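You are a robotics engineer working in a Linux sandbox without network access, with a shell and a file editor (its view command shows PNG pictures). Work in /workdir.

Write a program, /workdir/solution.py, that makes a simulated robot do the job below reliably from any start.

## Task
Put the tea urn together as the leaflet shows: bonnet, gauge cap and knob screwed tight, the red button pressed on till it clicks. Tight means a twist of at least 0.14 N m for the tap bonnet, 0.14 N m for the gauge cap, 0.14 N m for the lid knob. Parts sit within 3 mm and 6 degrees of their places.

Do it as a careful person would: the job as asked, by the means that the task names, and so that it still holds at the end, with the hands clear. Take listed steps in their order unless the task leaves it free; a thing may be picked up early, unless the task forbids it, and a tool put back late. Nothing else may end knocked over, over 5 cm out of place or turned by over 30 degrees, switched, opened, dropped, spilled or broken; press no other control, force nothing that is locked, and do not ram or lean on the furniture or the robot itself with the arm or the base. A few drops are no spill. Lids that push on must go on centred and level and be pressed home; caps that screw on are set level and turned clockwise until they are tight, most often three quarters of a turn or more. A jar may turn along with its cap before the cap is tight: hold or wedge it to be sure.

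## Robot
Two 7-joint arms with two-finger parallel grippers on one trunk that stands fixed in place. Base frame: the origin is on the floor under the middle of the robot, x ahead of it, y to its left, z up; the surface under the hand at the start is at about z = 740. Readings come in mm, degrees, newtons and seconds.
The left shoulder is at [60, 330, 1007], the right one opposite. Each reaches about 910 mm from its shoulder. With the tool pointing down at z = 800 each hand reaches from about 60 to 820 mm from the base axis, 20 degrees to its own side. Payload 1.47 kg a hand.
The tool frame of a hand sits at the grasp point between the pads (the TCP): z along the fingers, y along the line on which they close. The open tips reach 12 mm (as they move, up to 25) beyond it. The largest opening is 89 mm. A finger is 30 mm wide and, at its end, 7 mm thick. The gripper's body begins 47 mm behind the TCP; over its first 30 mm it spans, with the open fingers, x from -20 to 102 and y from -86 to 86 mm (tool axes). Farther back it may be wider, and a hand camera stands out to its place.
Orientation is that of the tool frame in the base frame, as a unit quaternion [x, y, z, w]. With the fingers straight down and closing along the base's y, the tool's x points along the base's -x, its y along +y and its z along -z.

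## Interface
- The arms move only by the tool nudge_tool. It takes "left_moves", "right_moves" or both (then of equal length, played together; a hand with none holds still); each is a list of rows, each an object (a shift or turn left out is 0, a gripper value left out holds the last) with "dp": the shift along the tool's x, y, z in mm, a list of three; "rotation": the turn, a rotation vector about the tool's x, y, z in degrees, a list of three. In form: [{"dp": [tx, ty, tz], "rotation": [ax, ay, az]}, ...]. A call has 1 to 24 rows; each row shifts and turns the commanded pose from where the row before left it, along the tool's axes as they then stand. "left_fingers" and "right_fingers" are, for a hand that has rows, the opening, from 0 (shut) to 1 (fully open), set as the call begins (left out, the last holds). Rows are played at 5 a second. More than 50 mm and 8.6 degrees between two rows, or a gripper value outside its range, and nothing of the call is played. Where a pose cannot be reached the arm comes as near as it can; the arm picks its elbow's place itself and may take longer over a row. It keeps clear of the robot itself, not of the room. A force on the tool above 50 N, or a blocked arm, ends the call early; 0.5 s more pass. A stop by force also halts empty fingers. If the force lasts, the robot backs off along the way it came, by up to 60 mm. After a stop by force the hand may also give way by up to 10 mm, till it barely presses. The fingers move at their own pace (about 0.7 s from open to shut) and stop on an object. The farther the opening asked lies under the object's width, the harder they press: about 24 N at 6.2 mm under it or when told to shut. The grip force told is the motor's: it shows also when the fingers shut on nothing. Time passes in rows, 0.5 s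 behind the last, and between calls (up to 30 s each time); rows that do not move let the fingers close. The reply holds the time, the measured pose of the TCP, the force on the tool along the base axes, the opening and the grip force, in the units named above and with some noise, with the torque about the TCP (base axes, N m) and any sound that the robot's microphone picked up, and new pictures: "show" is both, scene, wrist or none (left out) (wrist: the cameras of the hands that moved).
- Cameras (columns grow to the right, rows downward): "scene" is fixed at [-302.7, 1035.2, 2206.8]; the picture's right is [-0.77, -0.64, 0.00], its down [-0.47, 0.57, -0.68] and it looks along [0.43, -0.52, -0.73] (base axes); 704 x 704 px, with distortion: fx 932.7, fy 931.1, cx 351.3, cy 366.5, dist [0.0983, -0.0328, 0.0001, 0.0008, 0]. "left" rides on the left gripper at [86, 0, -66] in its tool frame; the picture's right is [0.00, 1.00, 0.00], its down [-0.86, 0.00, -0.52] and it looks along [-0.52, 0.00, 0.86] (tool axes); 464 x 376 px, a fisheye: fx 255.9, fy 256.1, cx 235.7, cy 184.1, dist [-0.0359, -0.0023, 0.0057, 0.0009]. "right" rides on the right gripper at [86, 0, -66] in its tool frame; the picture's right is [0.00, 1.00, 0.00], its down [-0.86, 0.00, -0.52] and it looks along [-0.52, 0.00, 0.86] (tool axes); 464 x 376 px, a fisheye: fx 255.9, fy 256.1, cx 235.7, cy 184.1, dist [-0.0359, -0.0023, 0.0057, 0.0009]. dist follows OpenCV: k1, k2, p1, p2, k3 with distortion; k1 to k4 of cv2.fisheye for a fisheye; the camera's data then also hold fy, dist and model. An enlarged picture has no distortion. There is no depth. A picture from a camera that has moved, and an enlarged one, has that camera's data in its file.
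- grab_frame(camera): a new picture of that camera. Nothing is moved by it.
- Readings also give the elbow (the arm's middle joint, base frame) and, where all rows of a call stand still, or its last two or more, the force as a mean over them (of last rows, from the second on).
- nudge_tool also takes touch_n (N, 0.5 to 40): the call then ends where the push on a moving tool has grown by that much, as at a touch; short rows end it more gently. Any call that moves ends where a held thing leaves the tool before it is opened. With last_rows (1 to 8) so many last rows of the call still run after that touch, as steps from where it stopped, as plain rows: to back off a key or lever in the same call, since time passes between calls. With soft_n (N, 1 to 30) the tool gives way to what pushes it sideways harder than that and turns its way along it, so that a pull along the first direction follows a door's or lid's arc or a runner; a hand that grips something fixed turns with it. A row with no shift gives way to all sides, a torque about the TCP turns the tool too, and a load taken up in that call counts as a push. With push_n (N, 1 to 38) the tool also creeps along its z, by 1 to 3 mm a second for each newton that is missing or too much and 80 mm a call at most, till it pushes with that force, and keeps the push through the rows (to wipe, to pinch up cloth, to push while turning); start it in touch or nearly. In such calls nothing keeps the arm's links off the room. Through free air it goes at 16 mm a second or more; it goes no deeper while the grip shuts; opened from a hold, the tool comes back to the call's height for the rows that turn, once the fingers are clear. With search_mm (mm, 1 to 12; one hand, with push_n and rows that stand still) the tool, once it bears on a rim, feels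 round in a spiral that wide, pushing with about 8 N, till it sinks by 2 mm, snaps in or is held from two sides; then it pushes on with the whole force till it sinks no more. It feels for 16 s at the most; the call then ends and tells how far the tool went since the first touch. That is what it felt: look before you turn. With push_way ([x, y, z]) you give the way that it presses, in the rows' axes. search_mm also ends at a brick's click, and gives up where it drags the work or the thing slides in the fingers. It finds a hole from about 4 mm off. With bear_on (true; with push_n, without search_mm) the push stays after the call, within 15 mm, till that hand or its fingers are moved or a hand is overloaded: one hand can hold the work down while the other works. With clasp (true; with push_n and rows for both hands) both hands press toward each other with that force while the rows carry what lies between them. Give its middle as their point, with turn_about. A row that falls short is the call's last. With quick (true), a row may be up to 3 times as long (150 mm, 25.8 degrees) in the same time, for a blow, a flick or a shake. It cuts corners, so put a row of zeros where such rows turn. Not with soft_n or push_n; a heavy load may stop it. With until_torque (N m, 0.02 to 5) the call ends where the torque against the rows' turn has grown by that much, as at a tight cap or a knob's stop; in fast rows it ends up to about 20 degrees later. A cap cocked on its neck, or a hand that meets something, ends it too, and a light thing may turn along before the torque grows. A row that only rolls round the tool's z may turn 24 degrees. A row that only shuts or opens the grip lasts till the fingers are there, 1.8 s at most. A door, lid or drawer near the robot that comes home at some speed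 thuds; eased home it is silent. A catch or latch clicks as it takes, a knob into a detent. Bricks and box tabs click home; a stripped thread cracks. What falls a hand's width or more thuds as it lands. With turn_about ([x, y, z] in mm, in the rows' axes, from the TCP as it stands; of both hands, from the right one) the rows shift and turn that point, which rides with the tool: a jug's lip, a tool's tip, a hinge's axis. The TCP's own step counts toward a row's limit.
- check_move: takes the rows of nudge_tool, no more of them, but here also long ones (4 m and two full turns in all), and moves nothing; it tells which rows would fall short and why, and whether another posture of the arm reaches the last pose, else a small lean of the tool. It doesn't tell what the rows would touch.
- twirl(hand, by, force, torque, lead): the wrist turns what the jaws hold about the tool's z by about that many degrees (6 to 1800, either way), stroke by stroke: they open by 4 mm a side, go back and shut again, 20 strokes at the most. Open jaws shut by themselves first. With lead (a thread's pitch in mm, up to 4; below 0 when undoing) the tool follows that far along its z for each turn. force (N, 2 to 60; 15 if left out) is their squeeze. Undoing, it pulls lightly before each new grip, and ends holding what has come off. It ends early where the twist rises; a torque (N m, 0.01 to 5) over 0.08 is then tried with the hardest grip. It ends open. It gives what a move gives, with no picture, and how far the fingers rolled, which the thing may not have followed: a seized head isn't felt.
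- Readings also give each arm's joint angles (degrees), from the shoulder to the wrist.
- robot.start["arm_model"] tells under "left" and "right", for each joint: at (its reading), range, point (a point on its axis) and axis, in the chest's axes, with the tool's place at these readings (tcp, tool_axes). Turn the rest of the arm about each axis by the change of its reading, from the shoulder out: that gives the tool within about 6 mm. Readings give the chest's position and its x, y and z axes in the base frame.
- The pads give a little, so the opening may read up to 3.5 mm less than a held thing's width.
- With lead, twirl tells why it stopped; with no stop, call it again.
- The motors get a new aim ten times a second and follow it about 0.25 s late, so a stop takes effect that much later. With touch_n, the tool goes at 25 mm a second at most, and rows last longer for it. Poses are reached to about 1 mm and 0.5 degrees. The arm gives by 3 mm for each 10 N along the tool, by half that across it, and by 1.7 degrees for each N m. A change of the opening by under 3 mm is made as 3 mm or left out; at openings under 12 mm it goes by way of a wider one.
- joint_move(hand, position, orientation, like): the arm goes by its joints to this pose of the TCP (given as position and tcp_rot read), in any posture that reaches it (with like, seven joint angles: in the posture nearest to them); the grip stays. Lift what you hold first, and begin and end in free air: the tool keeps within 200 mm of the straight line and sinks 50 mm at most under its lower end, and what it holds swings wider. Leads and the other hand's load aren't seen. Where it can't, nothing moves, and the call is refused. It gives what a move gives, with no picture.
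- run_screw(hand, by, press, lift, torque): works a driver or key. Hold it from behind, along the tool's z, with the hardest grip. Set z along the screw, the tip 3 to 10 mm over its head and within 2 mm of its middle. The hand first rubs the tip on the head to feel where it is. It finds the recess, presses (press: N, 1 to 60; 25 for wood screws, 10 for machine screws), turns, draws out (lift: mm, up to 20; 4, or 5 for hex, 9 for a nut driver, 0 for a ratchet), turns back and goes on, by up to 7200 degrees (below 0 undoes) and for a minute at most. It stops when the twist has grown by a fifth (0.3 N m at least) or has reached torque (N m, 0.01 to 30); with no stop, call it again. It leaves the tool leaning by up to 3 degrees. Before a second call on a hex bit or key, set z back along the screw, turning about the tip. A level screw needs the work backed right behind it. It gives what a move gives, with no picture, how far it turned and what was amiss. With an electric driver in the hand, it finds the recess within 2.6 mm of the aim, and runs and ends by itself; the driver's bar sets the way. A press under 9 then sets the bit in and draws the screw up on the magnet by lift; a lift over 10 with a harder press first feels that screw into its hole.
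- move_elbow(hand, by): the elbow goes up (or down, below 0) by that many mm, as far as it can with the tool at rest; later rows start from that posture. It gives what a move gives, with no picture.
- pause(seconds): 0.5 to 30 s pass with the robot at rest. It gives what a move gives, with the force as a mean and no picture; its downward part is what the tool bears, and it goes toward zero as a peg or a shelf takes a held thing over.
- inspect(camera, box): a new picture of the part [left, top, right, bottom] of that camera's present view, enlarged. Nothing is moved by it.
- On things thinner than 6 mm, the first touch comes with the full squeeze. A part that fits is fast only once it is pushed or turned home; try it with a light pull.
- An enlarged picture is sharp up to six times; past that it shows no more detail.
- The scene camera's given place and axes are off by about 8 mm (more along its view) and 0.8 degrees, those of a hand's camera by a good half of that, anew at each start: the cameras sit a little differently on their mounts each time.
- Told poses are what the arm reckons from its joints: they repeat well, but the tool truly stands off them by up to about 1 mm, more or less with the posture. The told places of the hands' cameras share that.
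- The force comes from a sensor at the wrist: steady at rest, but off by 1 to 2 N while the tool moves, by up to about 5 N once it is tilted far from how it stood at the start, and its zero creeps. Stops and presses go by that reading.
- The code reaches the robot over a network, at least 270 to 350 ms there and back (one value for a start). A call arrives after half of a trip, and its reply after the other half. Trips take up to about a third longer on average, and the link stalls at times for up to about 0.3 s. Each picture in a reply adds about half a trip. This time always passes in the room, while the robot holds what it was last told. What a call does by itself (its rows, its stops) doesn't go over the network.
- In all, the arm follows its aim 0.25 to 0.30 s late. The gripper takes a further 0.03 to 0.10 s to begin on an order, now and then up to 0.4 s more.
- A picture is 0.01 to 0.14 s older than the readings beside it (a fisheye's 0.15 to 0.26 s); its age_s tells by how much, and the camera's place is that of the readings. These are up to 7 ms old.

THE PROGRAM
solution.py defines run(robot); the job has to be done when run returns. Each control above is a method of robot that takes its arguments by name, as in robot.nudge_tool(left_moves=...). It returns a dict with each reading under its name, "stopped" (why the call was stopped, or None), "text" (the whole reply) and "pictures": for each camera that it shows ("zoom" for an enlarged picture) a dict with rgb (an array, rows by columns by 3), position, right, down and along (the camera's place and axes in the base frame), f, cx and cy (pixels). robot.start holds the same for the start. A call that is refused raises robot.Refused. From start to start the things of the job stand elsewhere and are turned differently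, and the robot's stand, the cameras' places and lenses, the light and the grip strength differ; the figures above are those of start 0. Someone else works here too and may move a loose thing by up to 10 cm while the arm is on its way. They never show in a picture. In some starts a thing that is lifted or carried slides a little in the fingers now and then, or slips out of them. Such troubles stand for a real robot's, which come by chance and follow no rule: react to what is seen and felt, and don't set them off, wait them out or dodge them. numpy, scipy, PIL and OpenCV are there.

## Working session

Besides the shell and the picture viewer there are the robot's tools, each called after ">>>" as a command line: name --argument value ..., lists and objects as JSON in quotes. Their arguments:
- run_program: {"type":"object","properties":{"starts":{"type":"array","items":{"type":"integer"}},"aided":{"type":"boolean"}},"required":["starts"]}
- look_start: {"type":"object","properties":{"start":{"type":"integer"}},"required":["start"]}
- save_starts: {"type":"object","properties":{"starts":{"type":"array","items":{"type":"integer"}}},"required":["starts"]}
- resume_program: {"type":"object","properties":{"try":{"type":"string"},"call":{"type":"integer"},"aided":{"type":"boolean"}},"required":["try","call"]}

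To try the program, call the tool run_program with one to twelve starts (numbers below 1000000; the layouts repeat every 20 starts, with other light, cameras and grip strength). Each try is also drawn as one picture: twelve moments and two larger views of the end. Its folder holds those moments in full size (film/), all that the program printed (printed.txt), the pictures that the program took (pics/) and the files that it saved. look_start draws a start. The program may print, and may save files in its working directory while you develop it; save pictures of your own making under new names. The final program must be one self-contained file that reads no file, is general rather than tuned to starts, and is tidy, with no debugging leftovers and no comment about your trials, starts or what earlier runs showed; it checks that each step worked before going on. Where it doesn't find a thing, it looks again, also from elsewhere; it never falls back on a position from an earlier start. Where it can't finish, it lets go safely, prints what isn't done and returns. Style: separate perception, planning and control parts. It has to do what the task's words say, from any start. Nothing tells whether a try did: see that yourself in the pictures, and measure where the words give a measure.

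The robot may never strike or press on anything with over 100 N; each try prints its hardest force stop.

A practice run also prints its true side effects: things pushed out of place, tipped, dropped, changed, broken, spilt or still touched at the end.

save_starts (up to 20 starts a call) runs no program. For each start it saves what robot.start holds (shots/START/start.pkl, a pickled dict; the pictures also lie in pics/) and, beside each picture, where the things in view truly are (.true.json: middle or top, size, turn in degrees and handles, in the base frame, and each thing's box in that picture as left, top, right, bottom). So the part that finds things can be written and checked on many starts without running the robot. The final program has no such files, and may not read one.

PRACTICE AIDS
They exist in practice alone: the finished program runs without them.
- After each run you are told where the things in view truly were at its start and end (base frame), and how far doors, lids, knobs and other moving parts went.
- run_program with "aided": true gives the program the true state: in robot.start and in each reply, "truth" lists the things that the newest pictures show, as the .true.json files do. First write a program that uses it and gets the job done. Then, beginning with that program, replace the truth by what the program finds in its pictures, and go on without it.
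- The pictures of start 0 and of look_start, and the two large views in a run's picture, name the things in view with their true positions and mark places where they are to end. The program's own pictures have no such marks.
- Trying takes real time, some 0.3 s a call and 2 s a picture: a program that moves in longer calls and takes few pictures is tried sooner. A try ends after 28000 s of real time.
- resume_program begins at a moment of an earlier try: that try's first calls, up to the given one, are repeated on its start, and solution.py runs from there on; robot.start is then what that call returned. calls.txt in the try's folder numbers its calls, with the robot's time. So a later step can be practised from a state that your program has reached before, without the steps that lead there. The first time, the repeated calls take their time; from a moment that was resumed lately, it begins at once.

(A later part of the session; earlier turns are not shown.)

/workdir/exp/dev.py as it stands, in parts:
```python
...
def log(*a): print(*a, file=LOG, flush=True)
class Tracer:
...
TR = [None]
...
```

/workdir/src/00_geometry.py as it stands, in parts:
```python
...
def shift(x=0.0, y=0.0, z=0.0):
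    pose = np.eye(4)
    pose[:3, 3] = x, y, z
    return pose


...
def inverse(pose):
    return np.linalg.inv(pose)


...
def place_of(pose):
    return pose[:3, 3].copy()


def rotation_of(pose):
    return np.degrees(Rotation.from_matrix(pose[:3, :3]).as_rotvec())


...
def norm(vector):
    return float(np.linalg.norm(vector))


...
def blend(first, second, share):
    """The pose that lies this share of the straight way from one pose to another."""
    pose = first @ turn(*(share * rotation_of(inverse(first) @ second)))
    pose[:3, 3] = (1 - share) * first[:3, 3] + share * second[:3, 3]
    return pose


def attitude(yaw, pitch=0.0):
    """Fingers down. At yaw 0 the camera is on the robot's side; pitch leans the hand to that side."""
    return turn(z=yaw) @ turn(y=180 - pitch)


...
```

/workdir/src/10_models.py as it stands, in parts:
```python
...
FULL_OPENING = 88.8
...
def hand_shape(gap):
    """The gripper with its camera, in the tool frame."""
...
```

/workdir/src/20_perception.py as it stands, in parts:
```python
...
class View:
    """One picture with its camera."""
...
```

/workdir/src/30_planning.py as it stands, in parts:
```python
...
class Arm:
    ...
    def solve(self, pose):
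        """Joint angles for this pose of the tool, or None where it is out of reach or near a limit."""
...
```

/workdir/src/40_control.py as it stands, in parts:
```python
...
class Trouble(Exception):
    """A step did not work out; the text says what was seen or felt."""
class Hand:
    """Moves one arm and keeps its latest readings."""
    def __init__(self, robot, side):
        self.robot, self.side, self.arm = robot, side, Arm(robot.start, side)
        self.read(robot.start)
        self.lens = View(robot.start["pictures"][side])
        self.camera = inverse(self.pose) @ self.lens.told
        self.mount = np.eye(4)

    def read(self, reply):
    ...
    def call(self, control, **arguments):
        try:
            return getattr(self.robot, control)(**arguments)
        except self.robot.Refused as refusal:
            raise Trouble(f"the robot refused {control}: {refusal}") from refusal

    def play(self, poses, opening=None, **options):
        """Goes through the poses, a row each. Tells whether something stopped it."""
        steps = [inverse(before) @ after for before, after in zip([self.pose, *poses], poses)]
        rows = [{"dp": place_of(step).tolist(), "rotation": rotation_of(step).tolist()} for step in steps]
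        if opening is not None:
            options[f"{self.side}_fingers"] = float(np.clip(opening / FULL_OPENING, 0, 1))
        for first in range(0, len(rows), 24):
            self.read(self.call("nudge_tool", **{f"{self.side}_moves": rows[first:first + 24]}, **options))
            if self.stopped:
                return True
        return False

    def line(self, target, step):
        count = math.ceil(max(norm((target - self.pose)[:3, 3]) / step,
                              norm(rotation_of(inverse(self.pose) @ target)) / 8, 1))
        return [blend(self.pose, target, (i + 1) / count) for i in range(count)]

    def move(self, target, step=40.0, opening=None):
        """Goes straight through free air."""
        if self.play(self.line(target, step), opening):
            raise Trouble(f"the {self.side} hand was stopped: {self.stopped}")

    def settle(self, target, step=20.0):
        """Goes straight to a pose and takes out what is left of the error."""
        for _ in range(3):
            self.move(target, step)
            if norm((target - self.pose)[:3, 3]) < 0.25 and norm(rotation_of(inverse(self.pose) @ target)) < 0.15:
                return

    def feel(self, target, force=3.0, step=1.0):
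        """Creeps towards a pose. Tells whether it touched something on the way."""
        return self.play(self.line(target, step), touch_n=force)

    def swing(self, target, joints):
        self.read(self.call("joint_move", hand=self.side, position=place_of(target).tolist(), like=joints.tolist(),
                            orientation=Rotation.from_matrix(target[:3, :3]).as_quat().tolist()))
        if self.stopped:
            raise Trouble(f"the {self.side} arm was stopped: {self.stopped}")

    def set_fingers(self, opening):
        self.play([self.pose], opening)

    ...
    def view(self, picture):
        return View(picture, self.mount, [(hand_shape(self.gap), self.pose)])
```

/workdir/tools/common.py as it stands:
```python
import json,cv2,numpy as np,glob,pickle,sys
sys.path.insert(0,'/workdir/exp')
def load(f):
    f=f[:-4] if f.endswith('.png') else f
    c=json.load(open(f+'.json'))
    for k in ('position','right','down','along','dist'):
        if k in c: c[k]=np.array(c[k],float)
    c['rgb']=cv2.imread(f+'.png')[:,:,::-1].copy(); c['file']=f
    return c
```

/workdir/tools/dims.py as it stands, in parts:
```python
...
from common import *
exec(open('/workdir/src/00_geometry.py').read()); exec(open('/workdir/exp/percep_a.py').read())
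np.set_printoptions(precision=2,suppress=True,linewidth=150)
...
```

```bash
cd /workdir; head -14 runs/009_start12/printed.txt; cat runs/009_start12/log.txt | cut -c1-260 | tail -32
```

```text
[0.3, 0, 0] [ 0.5  0.  -0.2] [-0.13 -0.14  0.1 ]
[0.3, 0, 0] [0.  0.2 0.8] [ 0.3   0.46 -0.02]
[0, 0.5, 0] [-0.2  0.1 -0.5] [-0.13 -0.14  0.1 ]
[0, -0.2, 0] [ 0.1 -0.4  0.7] [-0.02 -0.11  0.09]
[0, 0, -20] [-0.3  0.4 -0.7] [-0.31 -0.06 -0.36]
[-1, 0, 0] [0.4 0.6 0.3] [ 0.41  0.01 -0.06]
[0, 0, 0] [-0.1 -0.5  0.4] [-0.16 -0.03  0.1 ]
[0, 0, 60] [ 0.4 -0.4 -1.2] [0.04 0.15 0.11]
[0, 0, 0] [0.3 0.2 0.7] [-0.07  0.12  0.12]
[0, 0, -150] [-0.2 -0.2  0.5] [ 0.12  0.07 -0.51]
[0, 0, 0] [-0.3  0.2 -0.8] [-0.16 -0.03  0.1 ]
[0, 0, 0] [0.7 0.6 0.5] [-0.16 -0.03  0.1 ]
clock: 28.1
left_position: [420.3, 330.9, 890.5]
#20 32s nudge l 1 {'left_fingers': 0.0} p [420.  331.1 890.3] yaw 30.0 f [ 0.  -0.2  0.1] m [0.02 0.01 0.  ] gap 0.0 23.0   
#21 34s nudge l 1 {'left_fingers': 0.23} p [420.1 331.1 890.3] yaw 30.0 f [ 0.1 -0.1  0.2] m [0.01 0.02 0.01] gap 20.0 0.0   
#22 35s nudge l 1 {'left_fingers': 0.27} p [420.1 331.1 890.3] yaw 30.0 f [0.  0.  0.1] m [-0.01  0.01  0.  ] gap 24.0 0.0   
#23 37s nudge l 1 {'left_fingers': 0.99} p [420.  331.1 890.3] yaw 30.0 f [ 0.  -0.1  0.1] m [0.01 0.01 0.  ] gap 88.0 0.0   
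#24 39s joint l 0  p [ 449.2  200.3 1099.8] yaw 10.1 f [ 0.   0.  -0.1] m [-0.02  0.    0.  ] gap 88.0 0.0   
#25 40s nudge l 1 {'left_fingers': 0.0} p [ 449.4  200.4 1100. ] yaw 10.1 f [ 0.   0.2 -0.1] m [-0.03  0.01  0.  ] gap 0.0 22.6   
#26 44s nudge l 8  p [449.1 200.1 784.9] yaw 10.1 f [-0.1  0.3  0.2] m [-0.04 -0.01  0.  ] gap 0.0 22.7   
#27 45s nudge l 1  p [450.9 199.6 775.3] yaw 9.5 f [-0.1  0.1 -0.1] m [-0.02 -0.01  0.  ] gap 0.0 22.7   
#28 46s nudge l 1  p [449.2 200.2 775.4] yaw 10.2 f [ 0.   0.1 -0.1] m [-0.01  0.    0.  ] gap 0.0 22.3   
#29 47s nudge l 1  p [450.4 200.7 774. ] yaw 10.2 f [0.1 0.2 0.2] m [-0.04  0.01  0.  ] gap 0.0 23.4   
#30 51s nudge l 20 {'touch_n': 3} p [450.8 200.1 764.1] yaw 10.2 f [ 0.1 -0.1  0.9] m [ 0.   -0.03  0.  ] gap 0.0 22.9 STOP stopped in row 13 (left hand): the force on the tool changed by as much as was asked; the commanded pose now lies on the row's line, as 
    TEXT clock: 50.6 | left_position: [450.8, 200.1, 764.1] | left_tcp_rot: [-0.089, 0.996, 0.001, -0.001] | left_contact_force: [0.1, -0.1, 0.9] | left_moment: [0.0, -0.03, 0.0] | left_finger_gap: 0.0 | left_finger_force: 22.9 | left_joint angles: [15.9, 12.2
#31 52s pause l 0 {'seconds': 0.5} p [450.7 200.1 764. ] yaw 10.2 f [ 0.5 -0.2  1. ] m [ 0.   -0.04  0.01] gap 0.0 23.2   
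#32 53s nudge l 1  p [449.  200.1 774.2] yaw 9.8 f [-0.2  0.2  0. ] m [-0.03 -0.02  0.  ] gap 0.0 21.9   
#33 59s nudge l 24 {'touch_n': 2} p [449.9 199.8 764.1] yaw 10.2 f [0.1 0.2 0.3] m [-0.03  0.    0.  ] gap 0.0 22.7 STOP stopped in row 24 (left hand): the force on the tool changed by as much as was asked; the commanded pose now lies on the row's line, as far
    TEXT clock: 58.6 | left_position: [449.9, 199.8, 764.1] | left_tcp_rot: [-0.089, 0.996, -0.003, -0.001] | left_contact_force: [0.1, 0.2, 0.3] | left_moment: [-0.03, 0.0, 0.0] | left_finger_gap: 0.0 | left_finger_force: 22.7 | left_joint angles: [15.4, 12.1
#34 60s pause l 0 {'seconds': 0.5} p [450.  199.7 764.1] yaw 10.2 f [0.1 0.2 0.3] m [-0.03  0.02  0.  ] gap 0.0 22.9   
#35 61s nudge l 1  p [449.7 200.4 775.2] yaw 9.8 f [-0.2  0.2 -0.1] m [-0.03 -0.02  0.  ] gap 0.0 22.6   
#36 64s nudge l 11 {'touch_n': 3} p [449.9 200.  764.1] yaw 9.8 f [-0.2  0.2  0.1] m [-0.03 -0.04  0.  ] gap 0.0 22.9 STOP stopped in row 8 (left hand): the force on the tool changed by as much as was asked; the commanded pose now lies on the row's line, as fa
    TEXT clock: 63.5 | left_position: [449.9, 200.0, 764.1] | left_tcp_rot: [-0.085, 0.996, 0.002, -0.002] | left_contact_force: [-0.2, 0.2, 0.1] | left_moment: [-0.03, -0.04, 0.0] | left_finger_gap: 0.0 | left_finger_force: 22.9 | left_joint angles: [15.5, 12
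#37 65s pause l 0 {'seconds': 0.5} p [449.9 200.  764.1] yaw 9.8 f [-0.2  0.2  0.4] m [-0.03 -0.03  0.  ] gap 0.0 22.7   
#38 66s nudge l 1  p [448.9 200.1 774.3] yaw 10.2 f [-0.2  0.  -0.1] m [ 0.   -0.02  0.  ] gap 0.0 22.9   
#39 68s nudge l 5 {'touch_n': 3} p [450.6 200.1 764.3] yaw 10.2 f [-0.1 -0.2  0.6] m [-0.01  0.02  0.01] gap 0.0 22.5 STOP stopped in row 5 (left hand): the force on the tool changed by as much as was asked; the commanded pose now lies on the row's line, as fa
    TEXT clock: 67.8 | left_position: [450.6, 200.1, 764.3] | left_tcp_rot: [-0.089, 0.996, -0.003, 0.001] | left_contact_force: [-0.1, -0.2, 0.6] | left_moment: [-0.01, 0.02, 0.01] | left_finger_gap: 0.0 | left_finger_force: 22.5 | left_joint angles: [15.0, 1
#40 69s pause l 0 {'seconds': 0.5} p [450.5 200.2 764.3] yaw 10.2 f [0.  0.3 0.5] m [-0.04  0.    0.  ] gap 0.0 23.0   
#41 70s nudge l 1  p [450.2 200.2 774.3] yaw 9.6 f [-0.2  0.2  0. ] m [-0.03 -0.03  0.  ] gap 0.0 22.4   
#42 74s nudge l 20 {'touch_n': 2} p [449.7 199.9 764.1] yaw 10.2 f [-0.2  0.   0.4] m [ 0.01 -0.01  0.  ] gap 0.0 22.7 STOP stopped in row 13 (left hand): the force on the tool changed by as much as was asked; the commanded pose now lies on the row's line, as 
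    TEXT clock: 73.5 | left_position: [449.7, 199.9, 764.1] | left_tcp_rot: [-0.089, 0.996, 0.002, 0.0] | left_contact_force: [-0.2, 0.0, 0.4] | left_moment: [0.01, -0.01, 0.0] | left_finger_gap: 0.0 | left_finger_force: 22.7 | left_joint angles: [15.2, 12.1, 
#43 76s nudge l 10 {'push_n': 10.0} p [449.9 199.8 764. ] yaw 10.2 f [-4.   1.6 10. ] m [0.03 0.12 0.01] gap 0.0 22.6   
    TEXT clock: 76.4 | left_position: [449.9, 199.8, 764.0] | left_tcp_rot: [-0.089, 0.996, 0.002, 0.0] | left_contact_force: [-4.0, 1.6, 10.0] | left_mean force: [-4.09, 1.58, 9.98] | left_moment: [0.03, 0.12, 0.01] | left_finger_gap: 0.0 | left_finger_force:
#44 78s pause l 0 {'seconds': 0.5} p [449.9 199.8 764. ] yaw 10.2 f [-4.1  1.7 10. ] m [0.02 0.1  0.  ] gap 0.0 22.4   
#45 79s nudge l 1  p [449.3 200.8 795.7] yaw 9.8 f [-0.2  0.1 -0.1] m [-0.01 -0.01  0.  ] gap 0.0 22.6   
```

```bash
cd /workdir; cat > exp/t2.py <<'E'
def run(robot):
    TR[0] = R = Tracer(robot); hands = {k: Hand(R, k) for k in ('left', 'right')}
    def jm(h, p): h.swing(p, h.arm.solve(p))
    h = hands['left']; T = shift(420, 330, 1060) @ attitude(0, 0); jm(h, T); log('E jm', (h.pose - T)[:3, 3])
    C = [T]
    def go(d, n=1, z=0, **k):
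        rows = [{'dp': [a / n for a in d]}] * n + [{'dp': [0, 0, 0]}] * z
        h.read(R.nudge_tool(left_moves=rows, **k)); C[0] = C[0] @ shift(*d); e = inverse(C[0]) @ h.pose
        log('E', d, n, z, k, place_of(e), rotation_of(e))
    for i in range(5): go([.01, 0, 0])
    for i in range(5): go([.1, 0, 0])
    for i in range(5): go([.4, 0, 0])
    for i in range(6): go([(-1) ** i * 2, 0, 0])
    for i in range(4): go([(-1) ** i * 2, 0, 0], 4, 4)
    for i in range(5): go([0, 0, 5], 5, touch_n=3)
    for i in range(4): go([.2, 0, 0], 1, touch_n=3)
    for i in range(4): go([0, 0, -2], 2, soft_n=3)
    for i in range(4): go([0, 0, -2], 10)
    for i in range(4): jm(h, T @ shift(.2 * i)); log('E jm', place_of(inverse(T @ shift(.2 * i)) @ h.pose))
    log(h.text)
E
tools/mk.sh src/00_geometry.py src/10_models.py src/20_perception.py src/30_planning.py src/40_control.py exp/dev.py exp/t2.py; grep -o 'STOP.*' runs/009_start12/log.txt | head -1
```

```text
STOP stopped in row 13 (left hand): the force on the tool changed by as much as was asked; the commanded pose now lies on the row's line, as far along as the tool got  
```

>>> run_program --starts '[12]'

```text
start 12: the program crashed; ended at 0 s after 0 calls; force stops 0; side effects: none; picture: runs/010_start12/film.png
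truly, at the start (base frame, mm): drip pan middle [499.0, 388.0, 750.0], turned 40.0 degrees; drip grid middle [272.0, 305.0, 753.0], turned 175.0 degrees; tap plunger middle [241.0, 170.0, 763.0], turned 6.0 degrees; tap spring middle [288.0, -269.0, 746.0], turned -138.0 degrees; gauge tube middle [585.0, -374.0, 822.0], turned -90.0 degrees; pump stem middle [299.0, 455.0, 801.0], turned -70.0 degrees; leaf basket middle [557.0, 153.0, 762.0], turned -109.0 degrees; white filter disc middle [378.0, 298.0, 756.0], turned -85.0 degrees; water spreader middle [337.0, 137.0, 748.0], turned -92.0 degrees; sealing ring middle [341.0, -548.0, 745.0], turned 1.0 degrees; urn lid middle [437.0, -280.0, 759.0], turned -78.0 degrees; tap bonnet middle [245.0, -218.0, 748.0], turned -70.0 degrees; red tap button middle [440.0, -416.0, 747.0], turned -67.0 degrees; gauge cap middle [652.0, -200.0, 754.0], turned 44.0 degrees; lid knob middle [611.0, -498.0, 751.0], turned 164.0 degrees; tea urn middle [410.0, -68.0, 868.0], turned -90.0 degrees
truly, at the end (base frame, mm): drip pan middle [499.0, 388.0, 750.0], turned 40.0 degrees; drip grid middle [272.0, 305.0, 753.0], turned 175.0 degrees; tap plunger middle [241.0, 170.0, 763.0], turned 6.0 degrees; tap spring middle [288.0, -269.0, 746.0], turned -138.0 degrees; gauge tube middle [585.0, -374.0, 822.0], turned -90.0 degrees; pump stem middle [299.0, 455.0, 801.0], turned -70.0 degrees; leaf basket middle [557.0, 153.0, 762.0], turned -109.0 degrees; white filter disc middle [378.0, 298.0, 756.0], turned -85.0 degrees; water spreader middle [337.0, 137.0, 748.0], turned -92.0 degrees; sealing ring middle [341.0, -548.0, 745.0], turned 1.0 degrees; urn lid middle [437.0, -280.0, 759.0], turned -78.0 degrees; tap bonnet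 middle [245.0, -218.0, 748.0], turned -70.0 degrees; red tap button middle [440.0, -416.0, 747.0], turned -67.0 degrees; gauge cap middle [652.0, -200.0, 754.0], turned 44.0 degrees; lid knob middle [611.0, -498.0, 751.0], turned 164.0 degrees; tea urn middle [410.0, -68.0, 868.0], turned -90.0 degrees
Traceback (most recent call last):
  File "solution.py", line 795, in run
    h = hands['left']; T = shift(420, 330, 1060) @ attitude(0, 0); jm(h, T); log('E jm', (h.pose - T)[:3, 3])
                                                                   ~~^^^^^^
  File "solution.py", line 794, in jm
    def jm(h, p): h.swing(p, h.arm.solve(p))
                  ~~~~~~~^^^^^^^^^^^^^^^^^^^
  File "solution.py", line 693, in swing
    self.read(self.call("joint_move", hand=self.side, position=place_of(target).tolist(), like=joints.tolist(),
                                                                                               ^^^^^^^^^^^^^
AttributeError: 'NoneType' object has no attribute 'tolist'
```

```bash
cd /workdir; grep '^E' runs/010_start12/log.txt
```

```text
(no output)
```

```bash
cd /workdir; sed -i 's/attitude(0, 0)/attitude(40, 0)/' exp/t2.py; tools/mk.sh src/00_geometry.py src/10_models.py src/20_perception.py src/30_planning.py src/40_control.py exp/dev.py exp/t2.py
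```

```text
(no output)
```

>>> run_program --starts '[12]' --aided true

```text
start 12: the program ran to its end; ended at 69 s after 47 calls; force stops 0; side effects: none; picture: runs/011_start12/film.png
truly, at the start (base frame, mm): drip pan middle [499.0, 388.0, 750.0], turned 40.0 degrees; drip grid middle [272.0, 305.0, 753.0], turned 175.0 degrees; tap plunger middle [241.0, 170.0, 763.0], turned 6.0 degrees; tap spring middle [288.0, -269.0, 746.0], turned -138.0 degrees; gauge tube middle [585.0, -374.0, 822.0], turned -90.0 degrees; pump stem middle [299.0, 455.0, 801.0], turned -70.0 degrees; leaf basket middle [557.0, 153.0, 762.0], turned -109.0 degrees; white filter disc middle [378.0, 298.0, 756.0], turned -85.0 degrees; water spreader middle [337.0, 137.0, 748.0], turned -92.0 degrees; sealing ring middle [341.0, -548.0, 745.0], turned 1.0 degrees; urn lid middle [437.0, -280.0, 759.0], turned -78.0 degrees; tap bonnet middle [245.0, -218.0, 748.0], turned -70.0 degrees; red tap button middle [440.0, -416.0, 747.0], turned -67.0 degrees; gauge cap middle [652.0, -200.0, 754.0], turned 44.0 degrees; lid knob middle [611.0, -498.0, 751.0], turned 164.0 degrees; tea urn middle [410.0, -68.0, 868.0], turned -90.0 degrees
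truly, at the end (base frame, mm): drip pan middle [499.0, 388.0, 750.0], turned 40.0 degrees; drip grid middle [272.0, 305.0, 753.0], turned 175.0 degrees; tap plunger middle [241.0, 170.0, 763.0], turned 6.0 degrees; tap spring middle [288.0, -269.0, 746.0], turned -138.0 degrees; gauge tube middle [585.0, -374.0, 822.0], turned -90.0 degrees; pump stem middle [299.0, 455.0, 801.0], turned -70.0 degrees; leaf basket middle [557.0, 153.0, 762.0], turned -109.0 degrees; white filter disc middle [378.0, 298.0, 756.0], turned -85.0 degrees; water spreader middle [337.0, 137.0, 748.0], turned -92.0 degrees; sealing ring middle [341.0, -548.0, 745.0], turned 1.0 degrees; urn lid middle [437.0, -280.0, 759.0], turned -78.0 degrees; tap bonnet middle [245.0, -218.0, 748.0], turned -70.0 degrees; red tap button middle [440.0, -416.0, 747.0], turned -67.0 degrees; gauge cap middle [652.0, -200.0, 754.0], turned 44.0 degrees; lid knob middle [611.0, -498.0, 751.0], turned 164.0 degrees; tube holder middle [585.0, -374.0, 757.0], turned -90.0 degrees
```

```bash
cd /workdir; grep '^E' runs/011_start12/log.txt
```

```text
E jm [-0.9  1.5 -0.2]
E [0.01, 0, 0] 1 0 {} [-0.14  0.15  0.2 ] [0.   0.   0.12]
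E [0.01, 0, 0] 1 0 {} [-0.07  0.22  0.3 ] [0.   0.   0.12]
E [0.01, 0, 0] 1 0 {} [-0.08  0.22  0.3 ] [0.   0.   0.12]
E [0.01, 0, 0] 1 0 {} [-0.09  0.22  0.3 ] [0.   0.   0.12]
E [0.01, 0, 0] 1 0 {} [-0.1   0.22  0.3 ] [0.   0.   0.12]
E [0.1, 0, 0] 1 0 {} [-0.2   0.22  0.2 ] [0.   0.   0.12]
E [0.1, 0, 0] 1 0 {} [-0.3   0.22  0.3 ] [0.   0.   0.12]
E [0.1, 0, 0] 1 0 {} [-0.4   0.22  0.3 ] [0.   0.   0.12]
E [0.1, 0, 0] 1 0 {} [-0.5   0.22  0.3 ] [0.   0.   0.12]
E [0.1, 0, 0] 1 0 {} [-0.6   0.22  0.3 ] [0.   0.   0.12]
E [0.4, 0, 0] 1 0 {} [ 0.37 -0.33  0.2 ] [0.   0.   0.12]
E [0.4, 0, 0] 1 0 {} [-0.09 -0.25  0.3 ] [0.   0.   0.01]
E [0.4, 0, 0] 1 0 {} [-0.49 -0.25  0.3 ] [0.   0.   0.12]
E [0.4, 0, 0] 1 0 {} [-0.01  0.1   0.3 ] [0.   0.   0.12]
E [0.4, 0, 0] 1 0 {} [-0.49  0.03  0.4 ] [0.   0.   0.01]
E [2, 0, 0] 1 0 {} [ 0.06 -0.05  0.3 ] [0.   0.   0.12]
E [-2, 0, 0] 1 0 {} [0.11 0.41 0.1 ] [0.   0.   0.01]
E [2, 0, 0] 1 0 {} [-0.04 -0.39  0.3 ] [0.   0.   0.12]
E [-2, 0, 0] 1 0 {} [0.32 0.32 0.4 ] [0.   0.   0.01]
E [2, 0, 0] 1 0 {} [-0.31 -0.23  0.2 ] [0.   0.   0.12]
E [-2, 0, 0] 1 0 {} [0.18 0.33 0.4 ] [0.   0.   0.01]
E [2, 0, 0] 4 4 {} [-0.46 -0.36  0.3 ] [0.   0.   0.12]
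E [-2, 0, 0] 4 4 {} [ 0.36 -0.04  0.3 ] [0.   0.   0.12]
E [2, 0, 0] 4 4 {} [-0.34 -0.51  0.3 ] [0.   0.   0.12]
E [-2, 0, 0] 4 4 {} [0.47 0.45 0.2 ] [0.   0.   0.12]
E [0, 0, 5] 5 0 {'touch_n': 3} [0.43 0.02 0.3 ] [-0.11 -0.04  0.12]
E [0, 0, 5] 5 0 {'touch_n': 3} [ 0.03 -0.58  0.4 ] [0.   0.   0.12]
E [0, 0, 5] 5 0 {'touch_n': 3} [ 0.34 -0.18 -0.2 ] [-0.11 -0.04  0.12]
E [0, 0, 5] 5 0 {'touch_n': 3} [-0.1  -0.43  0.3 ] [0.   0.   0.12]
E [0, 0, 5] 5 0 {'touch_n': 3} [-0.03 -0.36 -0.1 ] [-0.11 -0.04  0.12]
E [0.2, 0, 0] 1 0 {'touch_n': 3} [-0.23 -0.36 -0.2 ] [0.   0.   0.12]
E [0.2, 0, 0] 1 0 {'touch_n': 3} [-0.36 -0.44 -0.2 ] [0.   0.   0.12]
E [0.2, 0, 0] 1 0 {'touch_n': 3} [ 0.4  -0.03 -0.3 ] [0.   0.   0.12]
E [0.2, 0, 0] 1 0 {'touch_n': 3} [ 0.2  -0.03 -0.3 ] [0.   0.   0.12]
E [0, 0, -2] 2 0 {'soft_n': 3} [-0.02 -0.08  0.4 ] [0.   0.   0.12]
E [0, 0, -2] 2 0 {'soft_n': 3} [-0.01  0.06  0.2 ] [0.   0.   0.12]
E [0, 0, -2] 2 0 {'soft_n': 3} [0.43 0.17 0.2 ] [0.   0.   0.12]
E [0, 0, -2] 2 0 {'soft_n': 3} [-0.52 -0.11  0.2 ] [-0.11 -0.04  0.01]
E [0, 0, -2] 10 0 {} [-0.6  -0.17  0.  ] [0.   0.   0.12]
E [0, 0, -2] 10 0 {} [-0.6  -0.17 -0.1 ] [0.   0.   0.12]
E [0, 0, -2] 10 0 {} [-0.33 -0.34  0.1 ] [0.   0.   0.12]
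E [0, 0, -2] 10 0 {} [-0.38 -0.12  0.  ] [0.   0.   0.12]
E jm [ 0.42 -0.04  0.  ]
E jm [ 0.35 -0.19 -0.1 ]
E jm [ 0.15 -0.19 -0.1 ]
E jm [-0.05 -0.19 -0.1 ]
```

```bash
cd /workdir
python3 - <<'E'
import re
p='/workdir/src/40_control.py'; s=open(p).read()
old=s[s.index('    def play('):s.index('    def swing(')]
new='''    def play(self, poses, opening=None, **options):
        """Goes through the poses, a row each. Tells whether something stopped it."""
        if opening is not None:
            options[f"{self.side}_fingers"] = float(np.clip(opening / FULL_OPENING, 0, 1))
        for first in range(0, len(poses), 24):
            path = [self.aim, *poses[first:first + 24]]
            steps = [inverse(before) @ after for before, after in zip(path, path[1:])]
            rows = [{"dp": place_of(step).tolist(), "rotation": rotation_of(step).tolist()} for step in steps]
            self.read(self.call("nudge_tool", **{f"{self.side}_moves": rows}, **options))
            self.aim = path[-1]
            if self.stopped:
                between = [blend(*pair, share) for pair in zip(path, path[1:]) for share in np.linspace(0, 1, 11)]
                self.aim = min(between, key=lambda pose: mismatch(pose, self.pose))
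            if mismatch(self.aim, self.pose) > 1.5:
                self.aim = self.pose
            if self.stopped:
                return True
        return False

    def move(self, target, step=40.0, opening=None):
        """Goes straight through free air."""
        for _ in range(3):
            if self.play(line(self.aim, target, step), opening):
                raise Trouble(f"the {self.side} hand was stopped: {self.stopped}")
            if mismatch(target, self.pose) <= 1.5:
                return
        raise Trouble(f"the {self.side} hand can't reach its pose")

    def feel(self, target, force=3.0, step=1.0):
        """Creeps towards a pose. Tells whether it touched something on the way."""
        return self.play(line(self.aim, target, step), touch_n=force)

'''
s=s.replace(old,new)
s=s.replace('''        self.read(robot.start)
''','''        self.read(robot.start)
        self.aim = self.pose
''')
s=s.replace('''.as_quat().tolist()))
        if self.stopped:''','''.as_quat().tolist()))
        self.aim = self.pose if self.stopped else target
        if self.stopped:''')
s=s.replace("self.play([self.pose], opening)","self.play([self.aim], opening)")
s=s.replace('''        return View(picture, self.mount, [(hand_shape(self.gap), self.pose)])''','''        view = View(picture, self.mount)
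        self.pose = view.told @ inverse(self.camera)
        view.blockers = [(hand_shape(self.gap), self.pose)]
        return view''')
s=s.replace("self.camera = inverse(self.pose) @ self.lens.told","self.camera = CAMERA")
open(p,'w').write(s)
p='/workdir/src/00_geometry.py'; s=open(p).read()
s=s.replace('''def attitude(''','''def mismatch(first, second):
    """How far two poses are apart, a degree counting as a millimetre and a half."""
    return max(norm((first - second)[:3, 3]), 1.5 * norm(rotation_of(inverse(first) @ second)))


def line(first, last, step, swivel=8.0):
    """Poses along the straight way, at most a step and a swivel apart, the first left out."""
    count = math.ceil(max(norm((last - first)[:3, 3]) / step, norm(rotation_of(inverse(first) @ last)) / swivel, 1))
    return [blend(first, last, (i + 1) / count) for i in range(count)]


def attitude(''')
open(p,'w').write(s)
E
python3 - <<'E'
import sys; sys.path.insert(0,'/workdir/tools')
from common import *
for f in ('00_geometry','10_models','20_perception'): exec(open(f'/workdir/src/{f}.py').read())
np.set_printoptions(precision=3,suppress=True)
A=[]
for s in range(20):
    st=pickle.load(open(f'/workdir/shots/{s}/start.pkl','rb'))
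    for k in ('left','right'):
        P=shift(*st[k+'_position']); P[:3,:3]=Rotation.from_quat(st[k+'_tcp_rot']).as_matrix()
        C=inverse(P)@View(st['pictures'][k]).told; A.append(np.r_[C[:3,3],C[:3,:3].T.ravel()])
A=np.array(A); print(A.mean(0),A.std(0))
print([ (round(pickle.load(open(f'/workdir/shots/{s}/start.pkl','rb'))['pictures']['left']['f'],1)) for s in range(20)])
E
```

```text
[ 86.339  -0.153 -66.12   -0.      1.     -0.     -0.856  -0.     -0.517
  -0.517   0.      0.856] [0.601 0.659 0.258 0.001 0.    0.001 0.001 0.001 0.001 0.001 0.001 0.001]
[255.9, 255.9, 255.9, 255.9, 255.9, 255.9, 255.9, 255.9, 255.9, 255.9, 255.9, 255.9, 255.9, 255.9, 255.9, 255.9, 255.9, 255.9, 255.9, 255.9]
```

```bash
cd /workdir; ls runs/008_start0 runs/007_start12 runs/006_start12; python3 - <<'E'
import sys; sys.path.insert(0,'/workdir/tools')
from common import *
for f in ('00_geometry','10_models','20_perception'): exec(open(f'/workdir/src/{f}.py').read())
np.set_printoptions(precision=2,suppress=True)
for s in (0,1,2,3,12):
    st=pickle.load(open(f'/workdir/shots/{s}/start.pkl','rb'))
    for k in ('left','right'):
        P=shift(*st[k+'_position']); P[:3,:3]=Rotation.from_quat(st[k+'_tcp_rot']).as_matrix()
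        C=inverse(P)@View(st['pictures'][k]).told; print(s,k,C[:3,3])
import os
for f in glob.glob('/workdir/runs/*/*.pkl'):
    print(f)
    try:
        meta,T=pickle.load(open(f,'rb'))
        for k,(pic,p,R,g) in list(meta.items())[:20]: print(k,R.T@(pic['position']-p))
    except Exception as e: print(e)
E
```

```text
runs/006_start12:
calls.txt
film
film.png
log.pkl
pics
printed.txt
solution.py

runs/007_start12:
calls.txt
film
film.png
log.pkl
pics
printed.txt
solution.py

runs/008_start0:
calls.txt
film
film.png
pics
printed.txt
solution.py
0 left [ 86.    -0.69 -66.1 ]
0 right [ 85.9    0.26 -66.2 ]
1 left [ 87.1    0.07 -66.1 ]
1 right [ 86.2  -0.5 -66. ]
2 left [ 87.4    0.77 -65.9 ]
2 right [ 86.9  -0.9 -66.4]
3 left [ 86.    0.6 -65.9]
3 right [ 86.8    0.41 -66.4 ]
12 left [ 85.43  -0.27 -65.73]
12 right [ 85.93   0.5  -66.23]
/workdir/runs/006_start12/log.pkl
too many values to unpack (expected 2)
/workdir/runs/007_start12/log.pkl
too many values to unpack (expected 2)
```

```bash
cd /workdir; grep -n "log" runs/006_start12/solution.py | head; python3 - <<'E'
import sys; sys.path.insert(0,'/workdir/tools')
from common import *
np.set_printoptions(precision=2,suppress=True)
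L=pickle.load(open('/workdir/runs/006_start12/log.pkl','rb')); print(type(L),len(L),[type(x) for x in L[0]] if isinstance(L,list) else list(L)[:5])
for e in L:
    pic=[x for x in e if isinstance(x,dict)]; arr=[x for x in e if isinstance(x,np.ndarray)]
    p=[a for a in arr if a.shape==(3,)][0]; R=[a for a in arr if a.shape==(3,3)][0]
    print(p,R.T@(pic[0]['position']-p))
E
```

```text
79:    log=[]
83:            L.fingers(g); zoom(robot,'scene',sc,L.p-L.R[:,2]*90,180); log.append((L.p,L.R,L.gap))
84:    pickle.dump(log,open('log.pkl','wb'))
<class 'list'> 6 [<class 'numpy.ndarray'>, <class 'numpy.ndarray'>, <class 'float'>]Traceback (most recent call last):
  File "<stdin>", line 8, in <module>
IndexError: list index out of range
```

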